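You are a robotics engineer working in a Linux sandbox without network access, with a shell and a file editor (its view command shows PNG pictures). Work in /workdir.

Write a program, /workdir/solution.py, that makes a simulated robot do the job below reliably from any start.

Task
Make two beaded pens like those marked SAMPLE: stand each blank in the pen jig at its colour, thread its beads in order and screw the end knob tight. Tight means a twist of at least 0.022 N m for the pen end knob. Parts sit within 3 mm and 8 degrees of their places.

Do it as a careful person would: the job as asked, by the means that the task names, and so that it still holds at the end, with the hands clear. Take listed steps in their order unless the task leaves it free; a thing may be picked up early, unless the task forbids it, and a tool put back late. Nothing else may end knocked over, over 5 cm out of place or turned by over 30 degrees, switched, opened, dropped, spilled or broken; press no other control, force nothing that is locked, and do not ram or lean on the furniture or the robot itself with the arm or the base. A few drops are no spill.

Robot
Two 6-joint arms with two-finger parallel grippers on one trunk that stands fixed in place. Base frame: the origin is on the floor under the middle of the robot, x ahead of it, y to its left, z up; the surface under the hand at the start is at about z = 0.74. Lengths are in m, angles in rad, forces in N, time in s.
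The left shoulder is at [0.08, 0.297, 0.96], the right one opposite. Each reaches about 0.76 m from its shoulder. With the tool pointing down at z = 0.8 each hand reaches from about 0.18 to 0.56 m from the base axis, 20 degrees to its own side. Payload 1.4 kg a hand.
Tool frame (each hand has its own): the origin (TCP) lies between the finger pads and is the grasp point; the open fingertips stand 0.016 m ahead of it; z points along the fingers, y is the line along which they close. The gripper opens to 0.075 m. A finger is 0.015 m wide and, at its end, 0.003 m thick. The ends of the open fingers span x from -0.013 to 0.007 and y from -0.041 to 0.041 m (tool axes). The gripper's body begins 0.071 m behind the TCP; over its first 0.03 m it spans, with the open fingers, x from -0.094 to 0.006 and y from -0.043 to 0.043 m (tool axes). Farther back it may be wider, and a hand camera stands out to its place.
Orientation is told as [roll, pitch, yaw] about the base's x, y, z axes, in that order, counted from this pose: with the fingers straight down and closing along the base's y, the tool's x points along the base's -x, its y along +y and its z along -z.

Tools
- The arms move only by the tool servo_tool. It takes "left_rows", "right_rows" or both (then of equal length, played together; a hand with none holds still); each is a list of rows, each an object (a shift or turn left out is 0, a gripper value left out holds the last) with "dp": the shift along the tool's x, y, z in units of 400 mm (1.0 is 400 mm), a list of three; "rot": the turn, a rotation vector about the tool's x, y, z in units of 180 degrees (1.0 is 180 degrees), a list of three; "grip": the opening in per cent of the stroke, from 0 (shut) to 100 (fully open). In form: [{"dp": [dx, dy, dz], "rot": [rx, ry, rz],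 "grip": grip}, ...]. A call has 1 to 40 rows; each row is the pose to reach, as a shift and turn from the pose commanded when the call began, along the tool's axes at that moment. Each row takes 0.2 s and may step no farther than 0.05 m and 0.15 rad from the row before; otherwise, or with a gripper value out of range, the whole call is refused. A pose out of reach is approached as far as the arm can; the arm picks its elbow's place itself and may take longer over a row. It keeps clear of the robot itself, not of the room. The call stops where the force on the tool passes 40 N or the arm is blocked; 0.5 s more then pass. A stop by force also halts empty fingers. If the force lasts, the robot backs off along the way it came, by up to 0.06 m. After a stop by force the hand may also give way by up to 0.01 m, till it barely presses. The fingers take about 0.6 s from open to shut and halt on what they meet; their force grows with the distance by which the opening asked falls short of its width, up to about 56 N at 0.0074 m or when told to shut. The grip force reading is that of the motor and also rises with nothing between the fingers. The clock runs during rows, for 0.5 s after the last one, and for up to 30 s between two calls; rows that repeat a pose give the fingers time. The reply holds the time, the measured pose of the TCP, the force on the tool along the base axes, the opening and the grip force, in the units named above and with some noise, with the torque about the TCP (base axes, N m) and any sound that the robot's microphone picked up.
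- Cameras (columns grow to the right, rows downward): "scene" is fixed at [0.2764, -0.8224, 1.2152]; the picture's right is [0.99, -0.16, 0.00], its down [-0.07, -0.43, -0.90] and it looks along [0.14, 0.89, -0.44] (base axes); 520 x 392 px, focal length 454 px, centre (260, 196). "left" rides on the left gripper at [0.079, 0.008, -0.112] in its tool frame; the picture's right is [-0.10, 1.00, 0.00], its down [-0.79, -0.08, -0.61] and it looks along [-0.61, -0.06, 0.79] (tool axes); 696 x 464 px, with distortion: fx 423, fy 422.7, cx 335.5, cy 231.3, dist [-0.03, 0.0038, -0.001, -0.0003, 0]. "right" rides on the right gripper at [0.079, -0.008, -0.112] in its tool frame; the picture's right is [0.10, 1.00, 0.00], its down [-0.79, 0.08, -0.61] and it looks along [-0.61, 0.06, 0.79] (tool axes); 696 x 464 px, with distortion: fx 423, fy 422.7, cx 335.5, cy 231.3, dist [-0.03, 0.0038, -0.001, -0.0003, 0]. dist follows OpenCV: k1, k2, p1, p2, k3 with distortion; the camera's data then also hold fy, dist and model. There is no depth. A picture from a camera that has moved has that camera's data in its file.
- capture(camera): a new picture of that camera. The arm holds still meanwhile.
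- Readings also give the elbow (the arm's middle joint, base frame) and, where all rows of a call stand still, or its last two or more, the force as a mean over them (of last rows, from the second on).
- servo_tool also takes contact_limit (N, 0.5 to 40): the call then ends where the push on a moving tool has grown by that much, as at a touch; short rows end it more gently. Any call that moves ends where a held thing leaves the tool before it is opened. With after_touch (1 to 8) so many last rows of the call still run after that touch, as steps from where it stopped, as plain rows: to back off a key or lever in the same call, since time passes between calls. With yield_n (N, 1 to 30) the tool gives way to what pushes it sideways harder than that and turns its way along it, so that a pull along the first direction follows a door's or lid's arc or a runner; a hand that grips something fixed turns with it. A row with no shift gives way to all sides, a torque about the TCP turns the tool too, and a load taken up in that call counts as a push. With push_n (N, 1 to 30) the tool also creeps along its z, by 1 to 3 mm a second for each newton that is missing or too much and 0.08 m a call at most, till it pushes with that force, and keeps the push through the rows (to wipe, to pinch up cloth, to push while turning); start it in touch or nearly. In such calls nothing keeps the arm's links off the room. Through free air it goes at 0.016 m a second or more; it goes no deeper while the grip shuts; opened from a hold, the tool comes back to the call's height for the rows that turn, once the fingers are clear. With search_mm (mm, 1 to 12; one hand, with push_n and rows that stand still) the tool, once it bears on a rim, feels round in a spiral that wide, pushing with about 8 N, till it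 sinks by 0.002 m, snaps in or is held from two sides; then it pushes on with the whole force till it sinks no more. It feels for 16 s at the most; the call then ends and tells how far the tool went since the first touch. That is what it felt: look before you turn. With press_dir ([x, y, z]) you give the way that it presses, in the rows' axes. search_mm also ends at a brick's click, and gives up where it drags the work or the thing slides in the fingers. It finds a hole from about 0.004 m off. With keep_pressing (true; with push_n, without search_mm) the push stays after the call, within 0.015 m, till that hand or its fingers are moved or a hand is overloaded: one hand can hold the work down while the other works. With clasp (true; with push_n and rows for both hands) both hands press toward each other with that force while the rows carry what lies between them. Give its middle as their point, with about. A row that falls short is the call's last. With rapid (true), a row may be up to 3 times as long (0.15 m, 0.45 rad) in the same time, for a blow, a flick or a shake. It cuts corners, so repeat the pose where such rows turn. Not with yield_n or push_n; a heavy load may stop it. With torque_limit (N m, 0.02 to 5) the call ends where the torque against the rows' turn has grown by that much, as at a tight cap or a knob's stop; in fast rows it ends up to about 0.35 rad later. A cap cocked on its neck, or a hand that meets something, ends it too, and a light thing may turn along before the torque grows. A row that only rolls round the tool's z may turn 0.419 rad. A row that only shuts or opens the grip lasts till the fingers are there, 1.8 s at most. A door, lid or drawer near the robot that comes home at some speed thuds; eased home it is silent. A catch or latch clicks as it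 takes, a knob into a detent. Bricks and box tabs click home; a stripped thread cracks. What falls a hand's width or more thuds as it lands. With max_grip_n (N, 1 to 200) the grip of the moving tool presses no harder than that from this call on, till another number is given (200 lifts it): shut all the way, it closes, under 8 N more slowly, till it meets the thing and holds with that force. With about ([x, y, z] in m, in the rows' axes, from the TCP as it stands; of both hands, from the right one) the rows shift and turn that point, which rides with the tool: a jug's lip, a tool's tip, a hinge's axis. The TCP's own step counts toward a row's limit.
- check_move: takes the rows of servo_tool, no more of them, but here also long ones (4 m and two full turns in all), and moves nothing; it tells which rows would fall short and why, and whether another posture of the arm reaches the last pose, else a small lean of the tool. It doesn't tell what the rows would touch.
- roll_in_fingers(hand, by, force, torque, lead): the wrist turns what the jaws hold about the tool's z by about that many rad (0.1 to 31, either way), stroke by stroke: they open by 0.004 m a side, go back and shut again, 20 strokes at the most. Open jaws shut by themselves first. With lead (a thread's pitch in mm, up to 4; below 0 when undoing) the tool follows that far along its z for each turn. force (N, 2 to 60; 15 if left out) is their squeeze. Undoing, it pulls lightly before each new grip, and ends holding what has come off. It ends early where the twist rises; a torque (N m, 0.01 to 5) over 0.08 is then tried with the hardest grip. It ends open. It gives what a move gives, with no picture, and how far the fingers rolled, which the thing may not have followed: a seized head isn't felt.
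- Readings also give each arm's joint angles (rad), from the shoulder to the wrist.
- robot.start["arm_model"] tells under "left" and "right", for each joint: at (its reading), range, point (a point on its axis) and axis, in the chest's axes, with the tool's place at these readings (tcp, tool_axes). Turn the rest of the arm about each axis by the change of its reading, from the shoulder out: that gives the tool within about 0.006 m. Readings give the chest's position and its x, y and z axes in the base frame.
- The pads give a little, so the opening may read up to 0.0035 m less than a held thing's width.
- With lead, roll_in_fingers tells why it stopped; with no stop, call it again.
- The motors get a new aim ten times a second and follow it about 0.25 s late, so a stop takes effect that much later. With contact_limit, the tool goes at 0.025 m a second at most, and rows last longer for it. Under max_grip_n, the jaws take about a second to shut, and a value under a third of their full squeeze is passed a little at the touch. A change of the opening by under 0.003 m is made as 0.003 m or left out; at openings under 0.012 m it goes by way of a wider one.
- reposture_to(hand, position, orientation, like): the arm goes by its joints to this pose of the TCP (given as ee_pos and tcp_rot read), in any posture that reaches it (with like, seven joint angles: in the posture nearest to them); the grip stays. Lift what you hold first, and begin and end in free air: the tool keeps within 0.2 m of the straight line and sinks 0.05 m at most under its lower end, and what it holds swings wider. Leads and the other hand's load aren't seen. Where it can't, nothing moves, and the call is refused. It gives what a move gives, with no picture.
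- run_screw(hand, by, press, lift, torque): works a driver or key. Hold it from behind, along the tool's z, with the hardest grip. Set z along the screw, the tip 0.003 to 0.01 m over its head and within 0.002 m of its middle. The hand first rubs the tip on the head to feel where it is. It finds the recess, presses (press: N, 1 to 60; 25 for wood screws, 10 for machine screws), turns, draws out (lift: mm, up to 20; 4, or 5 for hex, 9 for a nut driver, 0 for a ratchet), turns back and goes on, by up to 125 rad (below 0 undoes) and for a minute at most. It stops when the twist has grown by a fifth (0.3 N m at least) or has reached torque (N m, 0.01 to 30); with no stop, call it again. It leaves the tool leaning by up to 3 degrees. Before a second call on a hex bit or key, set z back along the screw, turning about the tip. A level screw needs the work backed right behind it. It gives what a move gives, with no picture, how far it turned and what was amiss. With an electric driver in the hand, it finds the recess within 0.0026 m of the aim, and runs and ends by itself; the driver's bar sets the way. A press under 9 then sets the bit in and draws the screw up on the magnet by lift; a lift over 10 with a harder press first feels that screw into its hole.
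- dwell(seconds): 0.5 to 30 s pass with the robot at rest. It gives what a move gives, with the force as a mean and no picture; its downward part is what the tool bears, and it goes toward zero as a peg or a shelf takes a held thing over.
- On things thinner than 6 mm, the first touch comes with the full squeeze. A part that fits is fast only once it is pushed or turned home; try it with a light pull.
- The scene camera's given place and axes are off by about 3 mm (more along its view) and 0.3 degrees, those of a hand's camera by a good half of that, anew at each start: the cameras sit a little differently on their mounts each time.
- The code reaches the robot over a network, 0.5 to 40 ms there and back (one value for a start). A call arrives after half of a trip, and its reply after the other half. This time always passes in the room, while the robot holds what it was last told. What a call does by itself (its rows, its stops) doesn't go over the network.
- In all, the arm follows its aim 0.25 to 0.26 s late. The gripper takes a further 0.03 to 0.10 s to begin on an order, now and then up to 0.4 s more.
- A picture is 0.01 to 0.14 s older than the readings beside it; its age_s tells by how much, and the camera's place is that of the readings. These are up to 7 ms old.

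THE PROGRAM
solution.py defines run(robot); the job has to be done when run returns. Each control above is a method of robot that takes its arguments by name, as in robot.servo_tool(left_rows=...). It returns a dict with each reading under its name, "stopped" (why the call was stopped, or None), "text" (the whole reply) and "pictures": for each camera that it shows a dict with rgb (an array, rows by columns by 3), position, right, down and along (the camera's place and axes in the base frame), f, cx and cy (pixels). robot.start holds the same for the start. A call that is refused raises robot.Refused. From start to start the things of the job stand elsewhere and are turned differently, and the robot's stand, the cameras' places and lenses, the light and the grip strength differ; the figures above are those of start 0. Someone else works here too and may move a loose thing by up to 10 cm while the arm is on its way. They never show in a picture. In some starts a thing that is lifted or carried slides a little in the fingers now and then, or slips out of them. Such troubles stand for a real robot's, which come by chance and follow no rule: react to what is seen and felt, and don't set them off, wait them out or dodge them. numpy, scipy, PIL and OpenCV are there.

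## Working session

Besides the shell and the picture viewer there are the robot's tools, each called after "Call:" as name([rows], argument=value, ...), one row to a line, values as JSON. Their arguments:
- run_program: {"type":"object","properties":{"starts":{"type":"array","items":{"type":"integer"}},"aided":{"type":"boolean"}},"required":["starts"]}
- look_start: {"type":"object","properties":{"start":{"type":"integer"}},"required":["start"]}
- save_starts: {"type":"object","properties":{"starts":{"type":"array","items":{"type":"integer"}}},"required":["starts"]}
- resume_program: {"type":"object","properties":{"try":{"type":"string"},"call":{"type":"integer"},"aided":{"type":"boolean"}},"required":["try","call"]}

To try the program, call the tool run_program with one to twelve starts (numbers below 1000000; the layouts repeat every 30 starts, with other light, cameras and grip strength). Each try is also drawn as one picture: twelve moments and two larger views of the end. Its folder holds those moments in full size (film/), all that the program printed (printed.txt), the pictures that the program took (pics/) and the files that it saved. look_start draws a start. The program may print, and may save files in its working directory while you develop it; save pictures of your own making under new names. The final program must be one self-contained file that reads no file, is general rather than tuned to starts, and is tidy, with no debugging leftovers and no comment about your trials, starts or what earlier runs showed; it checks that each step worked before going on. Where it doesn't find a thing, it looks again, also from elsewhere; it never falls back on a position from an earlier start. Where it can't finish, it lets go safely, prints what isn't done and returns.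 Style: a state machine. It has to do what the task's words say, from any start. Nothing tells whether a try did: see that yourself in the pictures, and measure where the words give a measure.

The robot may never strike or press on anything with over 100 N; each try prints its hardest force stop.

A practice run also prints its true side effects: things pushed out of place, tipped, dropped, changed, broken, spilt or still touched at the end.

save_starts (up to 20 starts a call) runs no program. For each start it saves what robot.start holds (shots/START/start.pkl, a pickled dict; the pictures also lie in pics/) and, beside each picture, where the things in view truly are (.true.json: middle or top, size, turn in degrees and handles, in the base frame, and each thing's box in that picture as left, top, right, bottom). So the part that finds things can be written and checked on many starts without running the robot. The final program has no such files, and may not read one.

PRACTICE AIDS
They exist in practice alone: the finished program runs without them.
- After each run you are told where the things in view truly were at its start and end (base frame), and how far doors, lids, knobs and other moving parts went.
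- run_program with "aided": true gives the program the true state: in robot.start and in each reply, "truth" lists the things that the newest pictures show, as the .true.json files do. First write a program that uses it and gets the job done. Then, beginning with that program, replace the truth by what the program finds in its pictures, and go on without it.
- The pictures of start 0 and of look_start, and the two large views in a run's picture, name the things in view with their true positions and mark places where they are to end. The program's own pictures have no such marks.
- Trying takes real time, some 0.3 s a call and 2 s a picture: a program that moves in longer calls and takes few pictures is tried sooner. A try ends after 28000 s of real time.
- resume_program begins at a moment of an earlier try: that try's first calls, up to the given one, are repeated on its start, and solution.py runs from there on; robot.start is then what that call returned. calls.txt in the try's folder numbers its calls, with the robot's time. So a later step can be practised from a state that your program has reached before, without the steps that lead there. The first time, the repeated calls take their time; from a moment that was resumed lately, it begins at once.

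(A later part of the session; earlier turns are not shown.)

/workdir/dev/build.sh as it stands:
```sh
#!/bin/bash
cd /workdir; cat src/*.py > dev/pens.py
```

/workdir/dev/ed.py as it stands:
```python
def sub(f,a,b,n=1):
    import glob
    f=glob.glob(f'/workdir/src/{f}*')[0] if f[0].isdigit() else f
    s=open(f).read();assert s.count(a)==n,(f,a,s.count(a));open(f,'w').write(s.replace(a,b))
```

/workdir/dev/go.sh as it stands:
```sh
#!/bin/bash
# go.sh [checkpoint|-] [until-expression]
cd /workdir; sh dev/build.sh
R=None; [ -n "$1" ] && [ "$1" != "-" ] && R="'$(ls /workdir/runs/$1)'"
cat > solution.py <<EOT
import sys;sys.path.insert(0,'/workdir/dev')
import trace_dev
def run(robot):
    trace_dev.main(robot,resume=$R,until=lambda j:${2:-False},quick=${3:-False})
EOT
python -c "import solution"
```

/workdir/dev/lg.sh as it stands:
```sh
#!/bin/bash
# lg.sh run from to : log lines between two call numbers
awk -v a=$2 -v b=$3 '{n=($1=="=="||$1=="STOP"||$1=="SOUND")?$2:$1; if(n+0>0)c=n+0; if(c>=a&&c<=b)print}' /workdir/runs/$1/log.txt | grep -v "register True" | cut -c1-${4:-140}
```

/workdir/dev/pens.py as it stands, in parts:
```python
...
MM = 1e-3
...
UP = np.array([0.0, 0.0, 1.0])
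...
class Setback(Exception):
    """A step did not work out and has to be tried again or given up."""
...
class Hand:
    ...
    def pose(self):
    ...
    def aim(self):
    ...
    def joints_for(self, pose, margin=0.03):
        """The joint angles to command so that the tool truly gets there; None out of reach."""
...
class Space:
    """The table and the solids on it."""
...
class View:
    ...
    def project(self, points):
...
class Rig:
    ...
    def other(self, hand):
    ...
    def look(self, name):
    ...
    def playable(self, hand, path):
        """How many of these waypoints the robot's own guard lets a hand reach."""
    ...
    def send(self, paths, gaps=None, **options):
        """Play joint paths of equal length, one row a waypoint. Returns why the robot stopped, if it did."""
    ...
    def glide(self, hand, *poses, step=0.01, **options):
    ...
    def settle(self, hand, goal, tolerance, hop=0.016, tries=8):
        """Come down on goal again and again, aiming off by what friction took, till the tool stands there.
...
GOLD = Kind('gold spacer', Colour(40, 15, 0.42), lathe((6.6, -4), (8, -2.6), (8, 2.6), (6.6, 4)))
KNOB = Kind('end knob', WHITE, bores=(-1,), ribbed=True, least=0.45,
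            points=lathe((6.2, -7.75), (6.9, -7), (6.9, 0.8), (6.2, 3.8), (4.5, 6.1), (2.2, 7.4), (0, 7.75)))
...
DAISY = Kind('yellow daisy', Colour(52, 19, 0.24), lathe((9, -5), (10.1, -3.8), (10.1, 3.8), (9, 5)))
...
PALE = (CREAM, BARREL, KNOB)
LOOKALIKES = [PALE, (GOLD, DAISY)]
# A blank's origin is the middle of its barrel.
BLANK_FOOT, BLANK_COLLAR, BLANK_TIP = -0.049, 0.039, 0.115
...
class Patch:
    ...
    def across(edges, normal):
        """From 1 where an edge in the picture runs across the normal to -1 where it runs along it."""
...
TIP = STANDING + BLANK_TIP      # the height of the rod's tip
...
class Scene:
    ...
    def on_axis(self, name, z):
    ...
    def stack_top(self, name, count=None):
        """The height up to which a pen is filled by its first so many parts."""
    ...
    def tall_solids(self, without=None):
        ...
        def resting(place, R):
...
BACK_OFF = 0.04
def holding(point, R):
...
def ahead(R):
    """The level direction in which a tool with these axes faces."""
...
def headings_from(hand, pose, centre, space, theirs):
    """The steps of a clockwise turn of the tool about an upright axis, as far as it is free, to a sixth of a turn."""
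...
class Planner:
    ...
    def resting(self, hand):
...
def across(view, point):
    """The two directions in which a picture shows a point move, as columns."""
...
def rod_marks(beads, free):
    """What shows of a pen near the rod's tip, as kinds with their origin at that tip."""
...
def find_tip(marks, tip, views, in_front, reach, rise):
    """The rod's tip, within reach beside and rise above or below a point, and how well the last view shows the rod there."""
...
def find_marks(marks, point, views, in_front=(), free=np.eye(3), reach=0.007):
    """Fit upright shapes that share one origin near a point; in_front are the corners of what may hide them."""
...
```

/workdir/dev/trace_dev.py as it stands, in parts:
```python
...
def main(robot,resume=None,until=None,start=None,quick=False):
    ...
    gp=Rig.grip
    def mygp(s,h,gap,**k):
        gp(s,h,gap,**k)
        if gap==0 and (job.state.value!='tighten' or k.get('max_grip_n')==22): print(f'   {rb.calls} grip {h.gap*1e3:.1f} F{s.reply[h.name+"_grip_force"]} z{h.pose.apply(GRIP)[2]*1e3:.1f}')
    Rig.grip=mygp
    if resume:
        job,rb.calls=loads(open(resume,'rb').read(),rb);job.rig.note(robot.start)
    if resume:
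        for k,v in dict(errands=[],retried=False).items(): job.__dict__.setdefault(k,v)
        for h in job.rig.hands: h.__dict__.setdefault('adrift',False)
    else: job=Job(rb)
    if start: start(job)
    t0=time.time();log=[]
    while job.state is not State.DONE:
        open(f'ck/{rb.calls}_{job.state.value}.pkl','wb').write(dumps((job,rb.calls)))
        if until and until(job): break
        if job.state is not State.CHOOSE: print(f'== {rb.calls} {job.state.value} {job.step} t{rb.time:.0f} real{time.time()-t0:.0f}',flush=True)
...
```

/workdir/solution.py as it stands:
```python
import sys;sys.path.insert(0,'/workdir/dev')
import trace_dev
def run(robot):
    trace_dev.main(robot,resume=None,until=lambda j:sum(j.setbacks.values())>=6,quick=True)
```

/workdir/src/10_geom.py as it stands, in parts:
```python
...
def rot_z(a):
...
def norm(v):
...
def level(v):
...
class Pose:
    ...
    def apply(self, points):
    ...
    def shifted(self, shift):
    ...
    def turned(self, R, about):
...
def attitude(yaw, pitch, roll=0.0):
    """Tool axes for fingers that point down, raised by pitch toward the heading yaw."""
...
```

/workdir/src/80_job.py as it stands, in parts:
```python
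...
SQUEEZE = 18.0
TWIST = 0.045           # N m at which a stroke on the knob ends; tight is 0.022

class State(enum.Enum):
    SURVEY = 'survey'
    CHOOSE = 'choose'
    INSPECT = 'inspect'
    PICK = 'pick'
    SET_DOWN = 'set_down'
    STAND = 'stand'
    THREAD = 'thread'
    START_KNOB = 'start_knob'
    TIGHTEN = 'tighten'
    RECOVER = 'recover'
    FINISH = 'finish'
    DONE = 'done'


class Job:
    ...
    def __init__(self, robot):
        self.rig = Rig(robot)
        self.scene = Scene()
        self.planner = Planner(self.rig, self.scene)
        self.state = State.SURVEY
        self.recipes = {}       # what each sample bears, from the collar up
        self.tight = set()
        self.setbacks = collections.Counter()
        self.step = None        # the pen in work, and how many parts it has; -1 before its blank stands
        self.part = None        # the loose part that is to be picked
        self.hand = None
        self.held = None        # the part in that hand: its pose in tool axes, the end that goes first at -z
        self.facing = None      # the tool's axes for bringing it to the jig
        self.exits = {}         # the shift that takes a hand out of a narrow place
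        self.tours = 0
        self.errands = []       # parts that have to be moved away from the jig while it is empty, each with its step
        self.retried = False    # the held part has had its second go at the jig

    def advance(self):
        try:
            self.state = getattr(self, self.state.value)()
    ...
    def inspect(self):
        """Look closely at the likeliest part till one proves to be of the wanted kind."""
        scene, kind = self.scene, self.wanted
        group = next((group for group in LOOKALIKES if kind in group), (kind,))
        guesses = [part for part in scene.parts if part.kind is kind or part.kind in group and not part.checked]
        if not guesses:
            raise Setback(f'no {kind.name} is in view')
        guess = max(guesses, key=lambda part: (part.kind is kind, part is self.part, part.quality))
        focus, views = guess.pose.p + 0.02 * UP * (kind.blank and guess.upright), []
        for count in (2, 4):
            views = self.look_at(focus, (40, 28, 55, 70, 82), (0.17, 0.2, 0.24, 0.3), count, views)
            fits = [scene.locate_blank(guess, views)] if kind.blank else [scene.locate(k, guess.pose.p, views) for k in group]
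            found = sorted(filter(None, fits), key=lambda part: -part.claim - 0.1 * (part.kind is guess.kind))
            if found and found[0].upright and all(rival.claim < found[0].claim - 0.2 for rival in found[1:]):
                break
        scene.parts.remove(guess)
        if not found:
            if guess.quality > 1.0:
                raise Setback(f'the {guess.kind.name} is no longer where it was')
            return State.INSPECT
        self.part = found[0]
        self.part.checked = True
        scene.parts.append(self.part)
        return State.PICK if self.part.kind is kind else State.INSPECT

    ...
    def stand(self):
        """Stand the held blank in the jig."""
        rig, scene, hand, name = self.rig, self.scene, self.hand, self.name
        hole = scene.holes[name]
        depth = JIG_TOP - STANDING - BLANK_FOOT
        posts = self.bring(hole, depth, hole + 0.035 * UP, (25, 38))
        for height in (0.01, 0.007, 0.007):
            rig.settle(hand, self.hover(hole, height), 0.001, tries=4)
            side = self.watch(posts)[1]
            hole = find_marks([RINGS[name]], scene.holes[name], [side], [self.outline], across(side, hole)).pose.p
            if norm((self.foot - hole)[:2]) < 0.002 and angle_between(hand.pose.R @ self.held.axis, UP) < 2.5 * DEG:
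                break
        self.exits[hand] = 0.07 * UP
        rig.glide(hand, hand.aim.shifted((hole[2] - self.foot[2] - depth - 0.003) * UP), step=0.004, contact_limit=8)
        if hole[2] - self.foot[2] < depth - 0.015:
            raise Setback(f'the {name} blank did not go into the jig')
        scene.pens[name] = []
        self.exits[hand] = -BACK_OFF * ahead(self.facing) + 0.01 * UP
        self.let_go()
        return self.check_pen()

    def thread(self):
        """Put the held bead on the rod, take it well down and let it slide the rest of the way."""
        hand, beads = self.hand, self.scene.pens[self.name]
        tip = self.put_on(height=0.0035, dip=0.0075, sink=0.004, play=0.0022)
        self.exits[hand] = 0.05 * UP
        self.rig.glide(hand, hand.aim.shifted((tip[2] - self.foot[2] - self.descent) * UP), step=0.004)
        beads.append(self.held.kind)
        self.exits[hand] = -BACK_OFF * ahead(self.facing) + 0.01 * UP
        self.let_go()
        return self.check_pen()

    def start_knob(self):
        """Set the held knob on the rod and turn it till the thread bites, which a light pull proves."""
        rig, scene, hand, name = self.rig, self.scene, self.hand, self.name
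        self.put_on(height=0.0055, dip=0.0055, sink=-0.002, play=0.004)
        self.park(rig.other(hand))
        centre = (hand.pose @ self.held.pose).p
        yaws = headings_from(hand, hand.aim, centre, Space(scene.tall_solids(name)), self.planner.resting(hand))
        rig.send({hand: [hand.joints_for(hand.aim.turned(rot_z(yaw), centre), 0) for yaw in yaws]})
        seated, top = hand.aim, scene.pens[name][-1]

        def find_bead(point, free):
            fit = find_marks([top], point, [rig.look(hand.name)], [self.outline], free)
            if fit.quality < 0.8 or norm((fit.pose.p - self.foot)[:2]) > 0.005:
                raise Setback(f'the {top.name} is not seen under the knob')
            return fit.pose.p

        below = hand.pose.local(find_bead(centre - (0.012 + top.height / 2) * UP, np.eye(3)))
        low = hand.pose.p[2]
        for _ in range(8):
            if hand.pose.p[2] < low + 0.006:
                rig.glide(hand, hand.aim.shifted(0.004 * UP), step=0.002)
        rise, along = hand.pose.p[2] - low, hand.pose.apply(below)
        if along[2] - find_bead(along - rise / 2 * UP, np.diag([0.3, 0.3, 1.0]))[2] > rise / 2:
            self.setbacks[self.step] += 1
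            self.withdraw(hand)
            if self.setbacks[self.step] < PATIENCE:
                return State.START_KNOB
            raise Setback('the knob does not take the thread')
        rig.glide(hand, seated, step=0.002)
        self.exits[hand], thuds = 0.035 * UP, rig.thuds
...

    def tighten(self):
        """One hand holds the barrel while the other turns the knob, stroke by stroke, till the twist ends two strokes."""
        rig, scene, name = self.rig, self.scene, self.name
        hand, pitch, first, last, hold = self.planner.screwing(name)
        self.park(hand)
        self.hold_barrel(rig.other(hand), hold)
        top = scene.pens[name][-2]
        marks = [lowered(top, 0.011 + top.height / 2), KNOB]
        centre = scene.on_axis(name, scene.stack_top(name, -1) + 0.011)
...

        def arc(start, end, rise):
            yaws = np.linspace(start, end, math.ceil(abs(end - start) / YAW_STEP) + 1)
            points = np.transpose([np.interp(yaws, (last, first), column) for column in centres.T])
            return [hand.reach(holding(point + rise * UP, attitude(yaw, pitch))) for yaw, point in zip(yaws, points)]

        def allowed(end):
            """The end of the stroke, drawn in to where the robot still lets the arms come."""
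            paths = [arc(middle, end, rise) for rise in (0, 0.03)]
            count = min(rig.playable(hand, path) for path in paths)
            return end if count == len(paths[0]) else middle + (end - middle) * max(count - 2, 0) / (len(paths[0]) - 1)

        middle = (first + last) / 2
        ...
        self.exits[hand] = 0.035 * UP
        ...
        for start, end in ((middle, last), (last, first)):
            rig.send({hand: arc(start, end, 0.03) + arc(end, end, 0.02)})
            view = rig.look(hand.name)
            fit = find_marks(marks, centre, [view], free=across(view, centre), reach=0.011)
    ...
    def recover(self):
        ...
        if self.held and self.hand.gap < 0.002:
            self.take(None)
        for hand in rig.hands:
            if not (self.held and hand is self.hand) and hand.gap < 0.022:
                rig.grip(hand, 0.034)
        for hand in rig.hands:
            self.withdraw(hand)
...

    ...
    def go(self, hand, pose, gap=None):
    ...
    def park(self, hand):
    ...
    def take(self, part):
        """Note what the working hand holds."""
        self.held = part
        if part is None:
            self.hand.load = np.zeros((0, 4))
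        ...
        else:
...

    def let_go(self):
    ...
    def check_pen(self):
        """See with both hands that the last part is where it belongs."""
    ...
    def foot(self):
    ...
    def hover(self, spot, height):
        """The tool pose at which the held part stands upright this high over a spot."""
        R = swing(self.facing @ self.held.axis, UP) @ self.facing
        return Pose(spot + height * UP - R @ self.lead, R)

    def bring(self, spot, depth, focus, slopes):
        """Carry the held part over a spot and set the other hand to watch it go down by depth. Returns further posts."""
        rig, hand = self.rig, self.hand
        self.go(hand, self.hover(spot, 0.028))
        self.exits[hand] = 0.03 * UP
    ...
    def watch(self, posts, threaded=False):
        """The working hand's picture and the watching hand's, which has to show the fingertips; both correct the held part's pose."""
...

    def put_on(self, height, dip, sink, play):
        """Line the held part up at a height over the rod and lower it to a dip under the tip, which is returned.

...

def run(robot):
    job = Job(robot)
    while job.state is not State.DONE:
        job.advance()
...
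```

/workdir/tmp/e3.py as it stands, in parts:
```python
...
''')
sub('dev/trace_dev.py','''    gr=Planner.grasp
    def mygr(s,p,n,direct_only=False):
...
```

```bash
cd /workdir; grep -h -B1 "contact_limit" runs/043_start43/moves.txt runs/043_start42/moves.txt runs/043_start44/moves.txt| cut -c1-190; grep -h "contact_limit" runs/0[34][1-9]_*/moves.txt | awk '{print}' | wc -l; grep -c "did not go into the jig" runs/0[34]*/log.txt | grep -v ":0"
```

```text
119 l 4 t149.4 grip [ 499.9 -107.2  866.4] lag [0.9 1.  4.9] dq [-0.09, -0.65, 0.38, -0.27, -0.31, -0.18] gap11.0 F [2.6, -3.7, -0.1] 
122 l 14 t153.3 grip [ 499.7 -107.8  815.4] lag [0.6 0.5 0.2] dq [-0.02, -0.06, 0.36, -0.63, -0.22, -0.08] gap11.0 F [0.5, -0.8, 0.7] {'contact_limit': 8}
--
163 l 4 t198.2 grip [ 489.6 -172.5  872. ] lag [2.7 1.5 5. ] dq [-0.23, -0.63, 0.26, -0.16, -0.39, -0.27] gap10.8 F [3.7, -7.1, 0.3] 
166 l 14 t200.2 grip [ 487.8 -173.4  851.7] lag [0.8 0.6 0.1] dq [-0.04, -0.19, 0.37, -0.34, -0.34, -0.13] gap10.8 F [-0.6, 1.2, -0.5] {'contact_limit': 8}
--
183 l 4 t217.1 grip [ 489.  -173.9  872.5] lag [-0.3 -1.9  5.8] dq [0.02, -0.4, -0.3, 0.23, 0.02, -0.01] gap10.8 F [-0.6, 0.7, 0.8] 
186 l 14 t219.3 grip [ 488.5 -173.6  849.2] lag [-0.7 -1.5  0.1] dq [0.07, 0.02, 0.05, -0.29, -0.05, 0.06] gap10.8 F [-0.2, 1.1, -0.7] {'contact_limit': 8}
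--
202 l 4 t234.9 grip [ 487.7 -173.8  872.2] lag [-0.8 -1.6  5.4] dq [0.01, -0.55, 0.05, 0.06, -0.14, -0.19] gap10.8 F [-2.2, 3.8, 0.6] 
205 l 14 t236.3 grip [ 487.4 -173.5  863.3] lag [-1.1 -1.2 -0. ] dq [0.09, 0.11, -0.38, 0.47, -0.13, -0.13] gap10.8 F [0.2, 0.3, -0.4] {'contact_limit': 8}
--
215 l 4 t246.8 grip [ 489.8 -173.8  874.8] lag [-2.2 -1.9  4.6] dq [0.18, -0.78, 0.82, -0.66, -0.02, -0.09] gap10.8 F [0.9, 0.7, 0.8] 
218 l 14 t248.1 grip [ 489.2 -173.   867.4] lag [-2.9 -1.   0.1] dq [0.39, -0.36, 0.71, -0.35, 0.08, 0.02] gap10.8 F [6.6, -10.7, -1.9] {'contact_limit': 8}
--
268 l 4 t321.6 grip [ 492.4 -174.   870.2] lag [-1.8 -1.   3.5] dq [0.09, -0.38, -0.04, 0.46, 0.17, 0.32] gap11.4 F [-6.2, 10.1, 0.6] 
271 l 14 t322.8 grip [ 492.4 -174.1  866.7] lag [-1.7 -1.1 -0. ] dq [0.11, 0.1, -0.33, 0.52, 0.15, 0.29] gap11.4 F [-5.2, 8.2, 0.5] {'contact_limit': 8}
--
90 l 4 t129.8 grip [495.1  -6.2 865.4] lag [-0.3  0.5  1.5] dq [-0.09, -0.32, 0.27, -0.14, -0.11, 0.11] gap11.1 F [0.3, -0.6, 2.9] 
93 l 14 t133.4 grip [495.8  -6.7 814.1] lag [0.4 0.1 5.4] dq [-0.02, -0.82, 0.08, 0.43, -0.03, 0.24] gap11.1 F [-2.2, 1.0, 3.2] {'contact_limit': 8}
--
127 l 4 t175.9 grip [494.5 -75.8 866.7] lag [-1.8 -2.2  3.8] dq [0.2, -0.57, 0.4, -0.35, -0.01, -0.02] gap11.1 F [0.6, -0.8, 1.6] 
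130 l 14 t178.0 grip [495.  -76.9 849.8] lag [-1.2 -3.3  0.1] dq [0.19, 0.07, 0.03, -0.49, -0.08, 0.0] gap11.1 F [0.2, -0.5, -0.9] {'contact_limit': 8}
--
150 l 4 t196.9 grip [493.5 -75.6 865. ] lag [ 2.3 -0.8  3.3] dq [-0.01, -0.01, -0.6, 0.23, 0.03, -0.13] gap11.1 F [-0.7, -0.4, 2.8] 
153 l 14 t200.5 grip [493.6 -76.2 815.2] lag [ 2.4 -1.3  7.9] dq [0.01, -0.72, -0.27, 0.26, 0.04, 0.12] gap11.1 F [-1.1, 1.4, 3.3] {'contact_limit': 8}
--
91 r 4 t119.0 grip [497.   44.8 865. ] lag [ 1.3 -0.4  2.2] dq [0.01, -0.26, -0.2, 0.38, 0.13, 0.33] gap11.2 F [0.6, 0.1, 1.4] 
94 r 14 t122.8 grip [497.   44.5 817.2] lag [ 1.4 -0.6 -0. ] dq [-0.08, 0.36, 0.08, -0.97, 0.2, 0.27] gap11.2 F [0.3, 0.2, -0.7] {'contact_limit': 8}
--
137 l 4 t172.8 grip [501.4 -28.2 869. ] lag [-0.7 -0.   2.9] dq [0.03, -0.31, -0.35, 0.94, 0.32, 0.18] gap11.2 F [0.3, -1.2, 2.3] 
140 l 14 t176.4 grip [502.  -26.6 816.8] lag [-0.1  1.5  5.8] dq [-0.05, -0.82, -0.07, 1.01, 0.53, -0.22] gap11.2 F [-1.8, 0.7, 4.6] {'contact_limit': 8}
63
runs/035_start30/log.txt:4
runs/035_start37/log.txt:1
runs/038_start67/log.txt:3
runs/043_start42/log.txt:1
runs/043_start43/log.txt:5
```

```bash
cd /workdir; cp -r src src_bak_043; python - <<'EOF'
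import sys;sys.path.insert(0,'dev')
from ed import sub
sub('50','LOOKALIKES = [PALE, (GOLD, DAISY)]\n','LOOKALIKES = PALE + (GOLD, DAISY)       # strong light bleaches them all\n')
sub('80','''        group = next((group for group in LOOKALIKES if kind in group), (kind,))
''','''        group = LOOKALIKES if kind in LOOKALIKES else (kind,)
''')
sub('80','''key=lambda part: (part.kind is kind, part is self.part, part.quality))''',
 '''key=lambda part: (part.kind is kind, part is self.part,
                                               part.quality + 0.5 * ((part.kind in PALE) == (kind in PALE))))''')
sub('80','step=0.004, contact_limit=8)','step=0.004, contact_limit=22)')
sub('80','''TWIST = 0.045 ''','''NUDGES = np.array([0, 0, 1.2, -1.2, 2.4, -2.4]) * MM        # how far ahead of the rod to aim, one try after the other
TWIST = 0.045 ''')
sub('80',"""    START_KNOB = 'start_knob'
""","""    START_KNOB = 'start_knob'
    TEST_KNOB = 'test_knob'
""")
sub('80','''        self.retried = False    # the held part has had its second go at the jig
''','''        self.retried = False    # the held part has had its second go at the jig
        self.misses = 0         # how often the held knob has missed the thread
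        self.seated = None      # the tool's pose with the held knob on the rod, while the pen may hang on it
''')
sub('80','''        self.retried = False
        self.check_hold''','''        self.retried, self.misses = False, 0
        self.check_hold''')
s=open('src/80_job.py').read()
a=s.index('    def thread(self):');b=s.index('    def tighten(self):')
s=s[:a]+'''    def thread(self):
        """Put the held bead on the rod, take it well down and let it slide the rest of the way."""
        rig, hand = self.rig, self.hand
        tip = self.scene.on_axis(self.name, TIP)
        posts = self.bring(tip, self.descent, tip, ROD_SLOPES)
        for nudge in NUDGES:
            tip = self.line_up(tip, posts, 0.0035, nudge)
            if rig.glide(hand, self.sunk(tip, 0.0075), step=0.002):
                raise Setback(f'the {hand.name} hand was stopped at the rod')
            seen, quality = self.see_tip(tip, self.watch(posts, threaded=True), 0.005)
            if quality > 0.4 and tip[2] - self.foot[2] > 0.004 and norm((self.foot - seen)[:2]) < 0.0022:
                break
            rig.glide(hand, self.hover(tip, 0.022), step=0.005)
        else:
            raise Setback(f'the {self.held.kind.name} does not go on the rod')
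        self.exits[hand] = 0.05 * UP
        rig.glide(hand, self.sunk(tip, self.descent), step=0.004)
        self.scene.pens[self.name].append(self.held.kind)
        self.exits[hand] = -BACK_OFF * ahead(self.facing) + 0.01 * UP
        self.let_go()
        return self.check_pen()

    def start_knob(self):
        """Set the held knob on the rod and give it a first turn."""
        rig, hand = self.rig, self.hand
        tip = self.scene.on_axis(self.name, TIP)
        tip = self.line_up(tip, self.bring(tip, self.descent, tip, ROD_SLOPES), 0.0055, NUDGES[self.misses % len(NUDGES)])
        self.seated = self.sunk(tip, 0.0055)
        rig.glide(hand, self.seated, step=0.002)
        self.park(rig.other(hand))
        centre = (hand.pose @ self.held.pose).p
        yaws = headings_from(hand, hand.aim, centre, Space(self.scene.tall_solids(self.name)), self.planner.resting(hand))
        rig.send({hand: [hand.joints_for(hand.aim.turned(rot_z(yaw), centre), 0) for yaw in yaws]})
        self.seated = hand.aim
        return State.TEST_KNOB

    def test_knob(self):
        """Lift the knob a little: if it has taken the thread, the pen comes along, and the knob can be let go."""
        rig, hand, beads = self.rig, self.hand, self.scene.pens[self.name]
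        below = (beads[-1].height / 2 + 0.003) * UP
        rig.glide(hand, self.seated.shifted(0.02 * UP), step=0.003)
        view = rig.look(hand.name)
        lifted, left = (find_marks(beads[-1:], point, [view], [self.outline], across(view, point), 0.005).quality
                        for point in (self.foot - below, self.seated.apply(self.lead) + 0.002 * UP - below))
        if lifted < left:
            self.seated, self.misses = None, self.misses + 1
            if self.misses % len(NUDGES):
                return State.START_KNOB
            raise Setback('the knob does not take the thread')
        rig.glide(hand, self.seated, step=0.003)
        self.exits[hand], thuds = 0.035 * UP, rig.thuds
        beads.append(KNOB)
        self.let_go()
        if rig.thuds > thuds:
            beads.pop()
            raise Setback('the knob fell off the rod')
        return State.CHOOSE

'''+s[b:]
a=s.index('    def put_on(');b=s.index('\n\ndef run(robot)')
s=s[:a]+'''    def see_tip(self, tip, views, reach, rise=0.0):
        marks = rod_marks(self.scene.pens[self.name], TIP - self.scene.stack_top(self.name))
        return find_tip(marks, tip, views, self.outline, reach, rise)

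    def line_up(self, tip, posts, height, nudge):
        """Bring the held part to a height over the rod, and ahead of it by a nudge. Returns where the rod's tip is seen."""
        rig, hand = self.rig, self.hand
        aside = nudge * ahead(self.facing)
        rig.settle(hand, self.hover(tip, 0.013), 0.002, 0.008, 2)
        for spare in (2, 1, 0):
            seen, quality = self.see_tip(level(tip) + TIP * UP, self.watch(posts), 0.011, 0.006)
            if quality > 0.85 or not (spare and any(posts)):
                break
        if quality < 0.6:
            raise Setback(f'the rod of the {self.name} pen is not seen')
        tip = seen
        for _ in range(3):
            rig.settle(hand, self.hover(tip + aside, height), 0.0005)
            seen, quality = self.see_tip(tip, self.watch(posts), 0.003)
            tip = seen if quality > 0.6 else tip
            if norm((self.foot - tip - aside)[:2]) < 0.0009:
                break
        return tip
'''+s[b:]
open('src/80_job.py','w').write(s)
sub('80','''        return Pose(spot + height * UP - R @ self.lead, R)
''','''        return Pose(spot + height * UP - R @ self.lead, R)

    def sunk(self, spot, depth):
        """The aim that takes the held part straight down to this depth below a spot."""
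        return self.hand.aim.shifted((spot[2] - self.foot[2] - depth) * UP)
''')
sub('80','''rig.glide(hand, hand.aim.shifted((hole[2] - self.foot[2] - depth - 0.003) * UP), step''','''rig.glide(hand, self.sunk(hole, depth + 0.003), step''')
sub('80','''NUDGES = np''','''ROD_SLOPES = (-8, 3, 14, 26)        # degrees, at which the rod's tip is best watched
NUDGES = np''')
sub('80','''        self.held = part
        if part is None:''','''        self.held, self.seated = part, None
        if part is None:''')
sub('80','''            self.take(None)
        for hand in rig.hands:
            if not (self.held''','''            self.take(None)
        if self.seated:
            return State.TEST_KNOB
        for hand in rig.hands:
            if not (self.held''')
sub('80','''                    self.park(hand)
                    if self.held and hand is self.hand:''','''                    if self.seated:
                        self.test_knob()
                    self.park(hand)
                    if self.held and hand is self.hand:''')
# tighten: margin towards the other arm
sub('80','''        def arc(start, end, rise):
''','''        def arc(start, end, rise, aside=0.0):
''')
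sub('80','''holding(point + rise * UP, attitude(yaw, pitch))) for yaw, point in zip(yaws, points)]''','''holding(point + [0, aside, rise], attitude(yaw, pitch))) for yaw, point in zip(yaws, points)]''')
sub('80','''            paths = [arc(middle, end, rise) for rise in (0, 0.03)]
            count = min(rig.playable(hand, path) for path in paths)
            return end if count == len(paths[0]) else middle + (end - middle) * max(count - 2, 0) / (len(paths[0]) - 1)
''','''            paths = [arc(middle, end, rise, -0.006 * hand.side) for rise in (0, 0.03)]
            count = min(rig.playable(hand, path) for path in paths) - int(self.setbacks[self.step])
            return middle + (end - middle) * max(count - 1, 0) / (len(paths[0]) - 1)
''')
sub('80','''            rig.send({hand: arc(start, end, 0.03) + arc(end, end, 0.02)})
''','''            if rig.send({hand: arc(start, end, 0.03) + arc(end, end, 0.02)}):
                raise Setback(f'the {hand.name} hand was stopped over the knob')
''')
sub('dev/trace_dev.py','dict(errands=[],retried=False)','dict(errands=[],retried=False,misses=0,seated=None)')
EOF
cat src/10_geom.py | sed -n 55,101p; sh dev/build.sh; ls runs/043_start45/ck | grep -n "start_knob\|tighten"; ls runs/043_start42/ck | grep "tighten"; ls runs/043_start43/ck | grep stand
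```

```text
def heading(v):
    return math.atan2(v[1], v[0])


def meeting(points, directions, expected):
    """Slide points along their lines till they are nearest to each other, and somewhat to where they are expected."""
    along = np.array([np.outer(d, d) for d in unit(directions)])
    across = np.eye(3) - along
    middle = np.linalg.solve(across.sum(0) + 0.1 * np.eye(3), np.einsum('nij,nj->i', across, points) + 0.1 * expected)
    return points + np.einsum('nij,nj->ni', along, middle - points)


@dataclass
class Pose:
    p: np.ndarray
    R: np.ndarray

    def __matmul__(self, other):
        return Pose(self.p + self.R @ other.p, self.R @ other.R)

    def inverse(self):
        return Pose(-self.R.T @ self.p, self.R.T)

    def apply(self, points):
        return np.asarray(points) @ self.R.T + self.p

    def local(self, points):
        return (np.asarray(points) - self.p) @ self.R

    def shifted(self, shift):
        return Pose(self.p + shift, self.R)

    def turned(self, R, about):
        return Pose(about + R @ (self.p - about), R @ self.R)

    def toward(self, other, t):
        return Pose(self.p + t * (other.p - self.p), self.R @ rot_exp(t * rot_log(self.R.T @ other.R)))


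FINGERS_DOWN = np.diag([-1.0, 1.0, -1.0])


def attitude(yaw, pitch, roll=0.0):
    """Tool axes for fingers that point down, raised by pitch toward the heading yaw."""
    return rot_z(yaw) @ rot_y(-pitch) @ rot_x(roll) @ FINGERS_DOWN


50:663_start_knob.pkl
52:707_start_knob.pkl
61:817_start_knob.pkl
63:837_start_knob.pkl
757_tighten.pkl
894_tighten.pkl
926_tighten.pkl
108_stand.pkl
149_stand.pkl
167_stand.pkl
187_stand.pkl
206_stand.pkl
255_stand.pkl
```

```bash
cd /workdir; sh dev/go.sh 043_start45/ck/663_start_knob.pkl "sum(j.setbacks.values())>=4" True; cat solution.py
```

```text
import sys;sys.path.insert(0,'/workdir/dev')
import trace_dev
def run(robot):
    trace_dev.main(robot,resume='/workdir/runs/043_start45/ck/663_start_knob.pkl',until=lambda j:sum(j.setbacks.values())>=4,quick=True)
```

Call:
resume_program(try="043_start45", call=663, aided=true)

```text
start 45: the program ran to its end; ended at 1070 s after 241 calls; force stops 0; side effects: pen blank teal is still touched; picture: runs/044_start45/film.png
truly, at the start (base frame, m): pink pen blank middle [0.651, 0.131, 0.827], turned -74.0 degrees; cream ball bead middle [0.533, -0.099, 0.748], turned -9.0 degrees; gold spacer bead middle [0.386, -0.283, 0.752], turned -91.0 degrees; red book bead middle [0.554, 0.204, 0.751], turned 157.0 degrees; gold spacer bead middle [0.626, -0.025, 0.744], turned -12.0 degrees; pink ball bead middle [0.317, 0.021, 0.748], turned 30.0 degrees; teal pen blank middle [0.635, 0.189, 0.827], turned -74.0 degrees; purple cube bead middle [0.516, 0.192, 0.755], turned -166.0 degrees; yellow daisy bead middle [0.434, -0.284, 0.753], turned -91.0 degrees; white barrel bead middle [0.375, -0.001, 0.75], turned 53.0 degrees; gold spacer bead middle [0.388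, -0.191, 0.752], turned -91.0 degrees; green ball bead middle [0.652, 0.031, 0.748], turned -92.0 degrees; pen end knob middle [0.495, 0.302, 0.756], turned 147.0 degrees; pen end knob middle [0.458, 0.202, 0.756], turned -90.0 degrees; orange cube bead middle [0.387, -0.237, 0.755], turned -91.0 degrees; blue ball bead middle [0.458, 0.294, 0.756], turned -90.0 degrees
truly, at the end (base frame, m): pink pen blank middle [0.477, -0.003, 0.798], turned 71.0 degrees; cream ball bead middle [0.491, -0.008, 0.799], turned -109.0 degrees; gold spacer bead middle [0.503, -0.012, 0.798], turned 71.0 degrees; red book bead middle [0.516, -0.017, 0.799], turned -70.0 degrees; gold spacer bead middle [0.496, -0.022, 0.884], turned -4.0 degrees; pink ball bead middle [0.544, -0.022, 0.796], turned -99.0 degrees; teal pen blank middle [0.497, -0.024, 0.828], turned -57.0 degrees; purple cube bead middle [0.496, -0.023, 0.841], turned 142.0 degrees; yellow daisy bead middle [0.496, -0.023, 0.854], turned -54.0 degrees; white barrel bead middle [0.496, -0.023, 0.869], turned 48.0 degrees; gold spacer bead middle [0.531, -0.022, 0.798], turned 63.0 degrees; green ball bead middle [0.496, -0.022, 0.896], turned -85.0 degrees; pen end knob middle [0.495, 0.302, 0.756], turned 146.0 degrees; pen end knob middle [0.56, -0.032, 0.799], turned 71.0 degrees; bead board middle [0.409, -0.214, 0.746], turned -91.0 degrees; orange cube bead middle [0.385, -0.237, 0.755], turned -91.0 degrees
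start_knob: the rod of the pink pen is not seen
start_knob: the rod of the pink pen is not seen
tighten: the fingers did not close on the knob of the teal pen
tighten: the fingers did not close on the knob of the teal pen
SUM calls 904 t 1069 real 600 pens {'pink': 5, 'teal': 5} tight set() setbacks ["690:start_knob('pink', 5)", "711:start_knob('pink', 5)", "731:set_down('pink', 5)", "810:tighten('teal', 6)", "883:tighten('teal', 6)"]
```

```bash
cd /workdir; sh dev/lg.sh 044_start45 660 900 170 | grep -v "locate\|follow_loose" | head -90
```

```text
== 663 start_knob ('pink', 5) t0 real0
   669 settle n1 miss[-0.3  0.6 -4.3]
   671 follow_held n2 q1.88 seen0.56 loc[2.5 0.1 9.1] tilt0.2 e[2.4 0.7 0.5] T0
   671 find_tip q0.89 d[ 1.  -1.9 -0.5] at[497.6  43.1 909.5] foot[-1.5  2.5  9.3]
   673 settle n2 miss[ 0.1  0.3 -0.2]
   675 follow_held n2 q1.94 seen0.56 loc[2.5 0.1 9.2] tilt0.2 e[1.8 0.4 0.5] T0
   675 find_tip q0.86 d[-0.5 -0.7  0. ] at[497.1  42.4 909.5] foot[0.7 1.  5.2]
   682 settle n7 miss[ 0.1  0.4 -0.1]
   684 follow_held n2 q1.90 seen0.56 loc[2.5 0.1 9.2] tilt0.1 e[ 1.2 -0.2 -0.3] T0
   684 find_tip q0.85 d[-0.  -0.5  0. ] at[497.1  41.9 909.5] foot[0.1 0.9 5.4]
== 688 test_knob ('pink', 5) t791 real57
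   690 find_marks pink ball q1.86 seen0.88 d[-2.4 -2.1 -1.4] at[495.   40.1 907.4] foot[ 2.4  2.1 12.4]
   690 find_marks pink ball q1.96 seen0.90 d[ 2.8 -5.   7.8] at[499.   37.2 904.6] foot[-1.6  5.1 15.3]
== 690 start_knob ('pink', 5) t793 real65
   698 settle n2 miss[15.7 -1.6 22.8]
   700 follow_held n2 q1.55 seen0.54 loc[ 1.  -0.2  8.3] tilt5.3 e[ 0.7 -1.8 -1.6] T9
   700 find_tip q0.13 d[8.1 4.6 4.3] at[504.7  49.7 914.3] foot[ 9.7 -6.6 33.4]
   705 follow_held n2 q1.65 seen0.53 loc[ 0.8 -0.1  8.1] tilt5.2 e[ 0.6 -1.4 -1.8] T10
   705 find_tip q0.11 d[4.5 2.8 6.3] at[501.2  47.9 916.3] foot[13.  -4.4 31.2]
   710 follow_held n2 q1.60 seen0.54 loc[ 0.8 -0.4  8.2] tilt5.2 e[ 0.4 -1.4 -1.7] T10
   710 find_tip q0.24 d[1.2 6.7 0.4] at[497.9  51.7 910.4] foot[16.2 -8.3 37.2]
start_knob: the rod of the pink pen is not seen
== 710 recover ('pink', 5) t813 real150
== 711 start_knob ('pink', 5) t816 real159
   718 settle n2 miss[14.2 -0.4 22. ]
   720 follow_held n2 q1.61 seen0.52 loc[-1.  -0.4  7.2] tilt5.2 e[-0.1 -3.1 -2. ] T11
   720 find_tip q0.19 d[1.8 3.1 6.4] at[498.4  48.1 916.4] foot[14.3 -3.3 30.9]
   725 follow_held n2 q1.69 seen0.48 loc[-1.2  0.   7. ] tilt5.1 e[-0.3 -3.4 -1.1] T11
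   725 find_tip q0.43 d[-1.4  1.5  8.5] at[495.3  46.5 918.5] foot[17.1 -1.1 28.7]
   730 follow_held n2 q1.74 seen0.52 loc[-1.4 -0.4  6.9] tilt5.0 e[ 0.5 -3.5 -1.8] T12
   730 find_tip q0.09 d[5.1 0.3 2.8] at[501.8  45.4 912.8] foot[10.4  0.  33.7]
start_knob: the rod of the pink pen is not seen
== 730 recover ('pink', 5) t832 real224
== 731 set_down ('pink', 5) t835 real231
   737 settle n2 miss[ 0.2 -0.7 -0.2]
== 740 inspect ('teal', 5) t852 real271
== 754 pick ('teal', 5) t877 real289
   grasp left -119/-19 g14 z2>19/70
   761 settle n1 miss[ 0.2 -0.9  1.8]
   765 settle n3 miss[-0.   0.2  1. ]
   767 grip 13.5 F14.7 z751.5
   769 follow_held n1 q1.40 seen0.53 loc[-3.1 -0.1 12. ] tilt86.1 e[-0.1 -1.7  2. ] T91
== 769 start_knob ('teal', 5) t897 real302
   775 settle n1 miss[-1.1 -0.5  0.8]
   777 follow_held n2 q1.78 seen0.52 loc[-3.4  0.2 11.7] tilt0.4 e[4.4 0.4 1. ] T12
   777 find_tip q1.09 d[2.  8.3 3.4] at[498.5 -16.9 913.4] foot[-3.3 -8.7 10.8]
   783 settle n6 miss[-0.3 -0.7 -0. ]
   785 follow_held n2 q1.71 seen0.50 loc[-3.6  0.2 11.6] tilt0.2 e[3.2 0.4 1.7] T15
   785 find_tip q1.03 d[ 1.  -0.5  0. ] at[499.6 -17.3 913.4] foot[-1.4 -0.3  5.6]
   791 settle n6 miss[-0.5 -0.3  0.4]
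   793 follow_held n2 q1.63 seen0.52 loc[-3.7  0.9 11.7] tilt0.2 e[3.8 1.  1.1] T15
   793 find_tip q1.04 d[ 0.7 -0.5  0. ] at[500.2 -17.9 913.4] foot[-1.3  0.9  6. ]
   799 settle n6 miss[0.3 0.1 1.5]
   801 follow_held n2 q1.60 seen0.53 loc[-3.8  0.9 11.6] tilt0.2 e[3.5 2.2 1.2] T15
   801 find_tip q0.02 d[ 0.5 -1.4  0. ] at[500.7 -19.3 913.4] foot[-0.2  1.5  7.1]
== 805 test_knob ('teal', 5) t944 real441
   807 find_marks green ball q0.36 seen0.80 d[0.4 0.6 1.3] at[498.4 -17.3 908.5] foot[-0.4 -0.6  9.7]
   807 find_marks green ball q0.12 seen1.00 d[ 0.4  0.5 -1.7] at[500.  -18.9 895.3] foot[-2.   0.9 22.9]
== 810 tighten ('teal', 6) t950 real455
   815 find_marks teal blank q1.27 seen1.00 d[ 1.5 -0.2  0. ] at[498.  -25.4 795. ]
   819 settle n3 miss[ 0.9 -0.4  0.3]
   820 grip 10.9 F20.7 z805.4
   828 find_marks green ball q0.00 seen0.00 d[0. 0. 0.] at[496.6 -25.2 915. ]
   830 find_marks green ball q0.55 seen1.00 d[0.1 1.1 0.9] at[496.6 -24.1 915.9]
tighten: the fingers did not close on the knob of the teal pen
== 833 recover ('teal', 6) t983 real498
== 836 survey ('teal', 6) t988 real500
   883 find_loose None
== 883 tighten ('teal', 6) t1026 real543
   888 find_marks teal blank q1.39 seen1.00 d[ 0.6 -0.1  0. ] at[497.2 -25.3 795. ]
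   890 settle n1 miss[-0.1 -0.9  1.2]
   891 grip 10.9 F21.9 z808.1
   899 find_marks green ball q0.00 seen0.00 d[0. 0. 0.] at[496.6 -25.2 915. ]
```

```bash
cd /workdir; python - <<'EOF'
import sys;sys.path.insert(0,'dev')
from ed import sub
sub('80','''        below = (beads[-1].height / 2 + 0.003) * UP
        rig.glide(hand, self.seated.shifted(0.02 * UP), step=0.003)
        view = rig.look(hand.name)
        lifted, left = (find_marks(beads[-1:], point, [view], [self.outline], across(view, point), 0.005).quality
                        for point in (self.foot - below, self.seated.apply(self.lead) + 0.002 * UP - below))
        if lifted < left:
''','''        rig.glide(hand, self.seated.shifted(0.02 * UP), step=0.003)
        view = rig.look(hand.name)
        places = np.array([self.foot, self.seated.apply(self.lead) + 0.003 * UP]) - (beads[-1].height / 2 + 0.004) * UP
        fits = [find_marks(beads[-1:], place, [view], [self.outline], across(view, place)) for place in places]
        from_lifted, from_left = norm(view.project(places) - view.project(max(fits, key=lambda fit: fit.quality).pose.p))
        if from_left < from_lifted:
''')
EOF
sh dev/go.sh 043_start45/ck/663_start_knob.pkl "sum(j.setbacks.values())>=3" True; grep -n "^ *68[5-9] \|^ *690 " runs/044_start45/moves.txt | cut -c1-150
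```

```text
13:685 l 6 t785.0 grip [499.4  43.5 916.7] lag [0.5 1.9 2.6] dq [-0.06, 0.16, -0.89, 0.99, 0.19, -0.06] gap13.2 F [2.3, -2.7, 3.0] 
14:687 r 15 t788.6 grip [ 293.7 -327.5  994.6] lag [-0.6  2.5  0. ] dq [0.41, -0.13, 0.08, 0.11, 0.01, 0.38] gap74.9 F [3.1, -1.6, 1.6] 
15:688 l 8 t790.7 grip [499.1  41.4 916.5] lag [ 1.7 -0.   2.3] dq [-0.04, -0.29, 0.2, -0.56, 0.48, -0.03] gap13.2 F [5.3, -4.6, 2.3] 
16:689 l 7 t792.7 grip [498.5  41.5 928.2] lag [ 1.2  0.  -5.9] dq [0.02, 0.35, 0.86, -1.29, 0.39, -0.06] gap13.2 F [5.6, -3.3, 0.0] 
```

Call:
resume_program(try="043_start45", call=663, aided=true)

```text
start 45: the program ran to its end; ended at 963 s after 146 calls; force stops 0; side effects: none; picture: runs/045_start45/film.png
truly, at the start (base frame, m): pink pen blank middle [0.651, 0.131, 0.827], turned -74.0 degrees; cream ball bead middle [0.533, -0.099, 0.748], turned -9.0 degrees; gold spacer bead middle [0.386, -0.283, 0.752], turned -91.0 degrees; red book bead middle [0.554, 0.204, 0.751], turned 157.0 degrees; gold spacer bead middle [0.626, -0.025, 0.744], turned -12.0 degrees; pink ball bead middle [0.317, 0.021, 0.748], turned 30.0 degrees; teal pen blank middle [0.635, 0.189, 0.827], turned -74.0 degrees; purple cube bead middle [0.516, 0.192, 0.755], turned -166.0 degrees; yellow daisy bead middle [0.434, -0.284, 0.753], turned -91.0 degrees; white barrel bead middle [0.375, -0.001, 0.75], turned 53.0 degrees; gold spacer bead middle [0.388, -0.191, 0.752], turned -91.0 degrees; green ball bead middle [0.652, 0.031, 0.748], turned -92.0 degrees; pen end knob middle [0.495, 0.302, 0.756], turned 147.0 degrees; pen end knob middle [0.458, 0.202, 0.756], turned -90.0 degrees; orange cube bead middle [0.387, -0.237, 0.755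], turned -91.0 degrees; blue ball bead middle [0.458, 0.294, 0.756], turned -90.0 degrees
truly, at the end (base frame, m): pink pen blank middle [0.497, 0.044, 0.828], turned -117.0 degrees; cream ball bead middle [0.496, 0.044, 0.842], turned 5.0 degrees; gold spacer bead middle [0.497, 0.045, 0.854], turned -113.0 degrees; red book bead middle [0.496, 0.044, 0.869], turned 143.0 degrees; gold spacer bead middle [0.496, -0.025, 0.884], turned -14.0 degrees; pink ball bead middle [0.493, 0.041, 0.896], turned 47.0 degrees; teal pen blank middle [0.497, -0.025, 0.828], turned -62.0 degrees; purple cube bead middle [0.497, -0.025, 0.841], turned 136.0 degrees; yellow daisy bead middle [0.497, -0.024, 0.854], turned -62.0 degrees; white barrel bead middle [0.496, -0.025, 0.869], turned 41.0 degrees; gold spacer bead middle [0.496, 0.044, 0.884], turned -91.0 degrees; green ball bead middle [0.496, -0.025, 0.896], turned -102.0 degrees; pen end knob middle [0.496, -0.024, 0.916], turned 109.0 degrees; pen end knob middle [0.495, 0.044, 0.915], turned 126.0 degrees; orange cube bead middle [0.385, -0.237, 0.755], turned -91.0 degrees; blue ball bead middle [0.457, 0.294, 0.756], turned -90.0 degrees

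SUM calls 809 t 962 real 307 pens {'pink': 6, 'teal': 6} tight {'teal', 'pink'} setbacks []
```

```bash
cd /workdir; sh dev/lg.sh 045_start45 660 900 150 | grep -v "locate\|follow_loose\|settle" | head -40; ls runs/045_start45 runs/045_start45/film
```

```text
== 663 start_knob ('pink', 5) t0 real0
   671 follow_held n2 q1.93 seen0.55 loc[ 2.5 -0.1  9.1] tilt0.1 e[2.8 1.1 0.4] T0
   671 find_tip q0.90 d[ 1.5 -1.4 -0.5] at[498.2  43.6 909.5] foot[-1.7  1.4 12.2]
   676 follow_held n2 q1.90 seen0.56 loc[2.5 0.2 9.2] tilt0.1 e[2.1 1.  0.8] T0
   676 find_tip q0.94 d[-0.5 -0.2  0. ] at[497.7  43.4 909.5] foot[0.5 0.6 5.5]
== 680 test_knob ('pink', 5) t782 real31
   682 find_marks pink ball q1.91 seen0.88 d[-2.2 -2.6 -0.7] at[496.1  40.8 906.7] foot[ 2.2  2.6 12.7]
   682 find_marks pink ball q1.95 seen0.90 d[ 2.  -6.7  8. ] at[500.3  37.8 903.7] foot[-2.   5.6 15.8]
== 685 tighten ('pink', 6) t789 real43
   688 find_marks pink blank q1.45 seen1.00 d[-0.2 -0.2  0. ] at[496.5  44.8 795. ]
   693 grip 10.9 F22.1 z805.9
   701 find_marks pink ball q0.73 seen0.71 d[ 0.6 -0.7  1.9] at[497.3  44.4 916.7]
   703 find_marks pink ball q0.18 seen0.08 d[-2.6 -0.3  0.1] at[494.1  44.8 914.9]
== 715 inspect ('teal', 5) t837 real171
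== 722 pick ('teal', 5) t848 real179
   grasp left -80/45 g14 z3>19/45
   735 grip 13.2 F14.7 z757.4
   737 follow_held n1 q1.90 seen0.59 loc[ 2.6 -0.2 10.2] tilt0.6 e[ 0.7  0.3 -0.2] T1
== 737 start_knob ('teal', 5) t867 real192
   745 follow_held n2 q2.09 seen0.57 loc[ 2.6 -0.  10. ] tilt0.1 e[2.7 0.5 0.2] T1
   745 find_tip q0.69 d[ 3.4 -0.2 -0.7] at[500.  -25.4 909.3] foot[-4.5 -0.2 14.1]
   750 follow_held n2 q2.11 seen0.57 loc[ 2.5  0.  10.2] tilt0.1 e[2.5 0.5 0.3] T1
   750 find_tip q1.18 d[ 2.8 -0.4 -0.3] at[499.3 -25.6 909.7] foot[-3.6  0.2 13.8]
   757 follow_held n2 q2.09 seen0.58 loc[ 2.6  0.  10.3] tilt0.1 e[1.5 0.5 0.5] T1
   757 find_tip q1.08 d[-1.9  0.1  0. ] at[497.4 -25.5 909.7] foot[2.1 0.1 7.1]
   762 follow_held n2 q2.06 seen0.58 loc[ 2.5 -0.  10.3] tilt0.0 e[ 1.5 -0.5 -0.2] T1
   762 find_tip q1.18 d[-0.7 -0.5  0. ] at[496.7 -26.  909.7] foot[0.7 0.5 6.4]
   768 follow_held n2 q2.09 seen0.57 loc[ 2.6  0.  10.2] tilt0.1 e[1.2 0.  0.3] T1
   768 find_tip q1.02 d[ 0.6 -0.1  0. ] at[497.4 -26.2 909.7] foot[-1.2  0.1  5.8]
== 772 test_knob ('teal', 5) t909 real240
   774 find_marks green ball q1.40 seen0.88 d[-0.2 -0.4  0.4] at[491.5 -23.2 897.8] foot[ 0.2  0.4 11.6]
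   774 find_marks green ball q1.59 seen0.92 d[-0.5 -0.1 -1. ] at[494.8 -25.9 895.9] foot[-3.2  3.1 13.5]
== 777 tighten ('teal', 6) t916 real249
   780 find_marks teal blank q1.11 seen1.00 d[0.2 1.3 0. ] at[496.8 -23.9 795. ]
   784 grip 11.2 F21.3 z805.0
   TEXT 789 right hand would fall short: row 7 (row 7: the arm would meet the other arm; short by 0.0 m and 0.052 rad; no clear posture reaches the la
   792 find_marks green ball q0.68 seen0.73 d[-0.9  1.9  0.4] at[495.7 -23.3 915.4]
   794 find_marks green ball q1.36 seen1.00 d[0.4 0.4 0.8] at[497.  -24.7 915.8]
== 806 finish ('teal', 6) t956 real305
The pink pen is done.
runs/045_start45:
calls.txt
ck
events.pkl
film
film.png
log.txt
moves.txt
pens_used.py
pics
printed.txt
solution.py
v

runs/045_start45/film:
00_761s.png
01_761s.png
02_802s.png
03_802s.png
04_848s.png
05_848s.png
06_893s.png
07_893s.png
08_943s.png
09_943s.png
10_963s.png
11_963s.png
```

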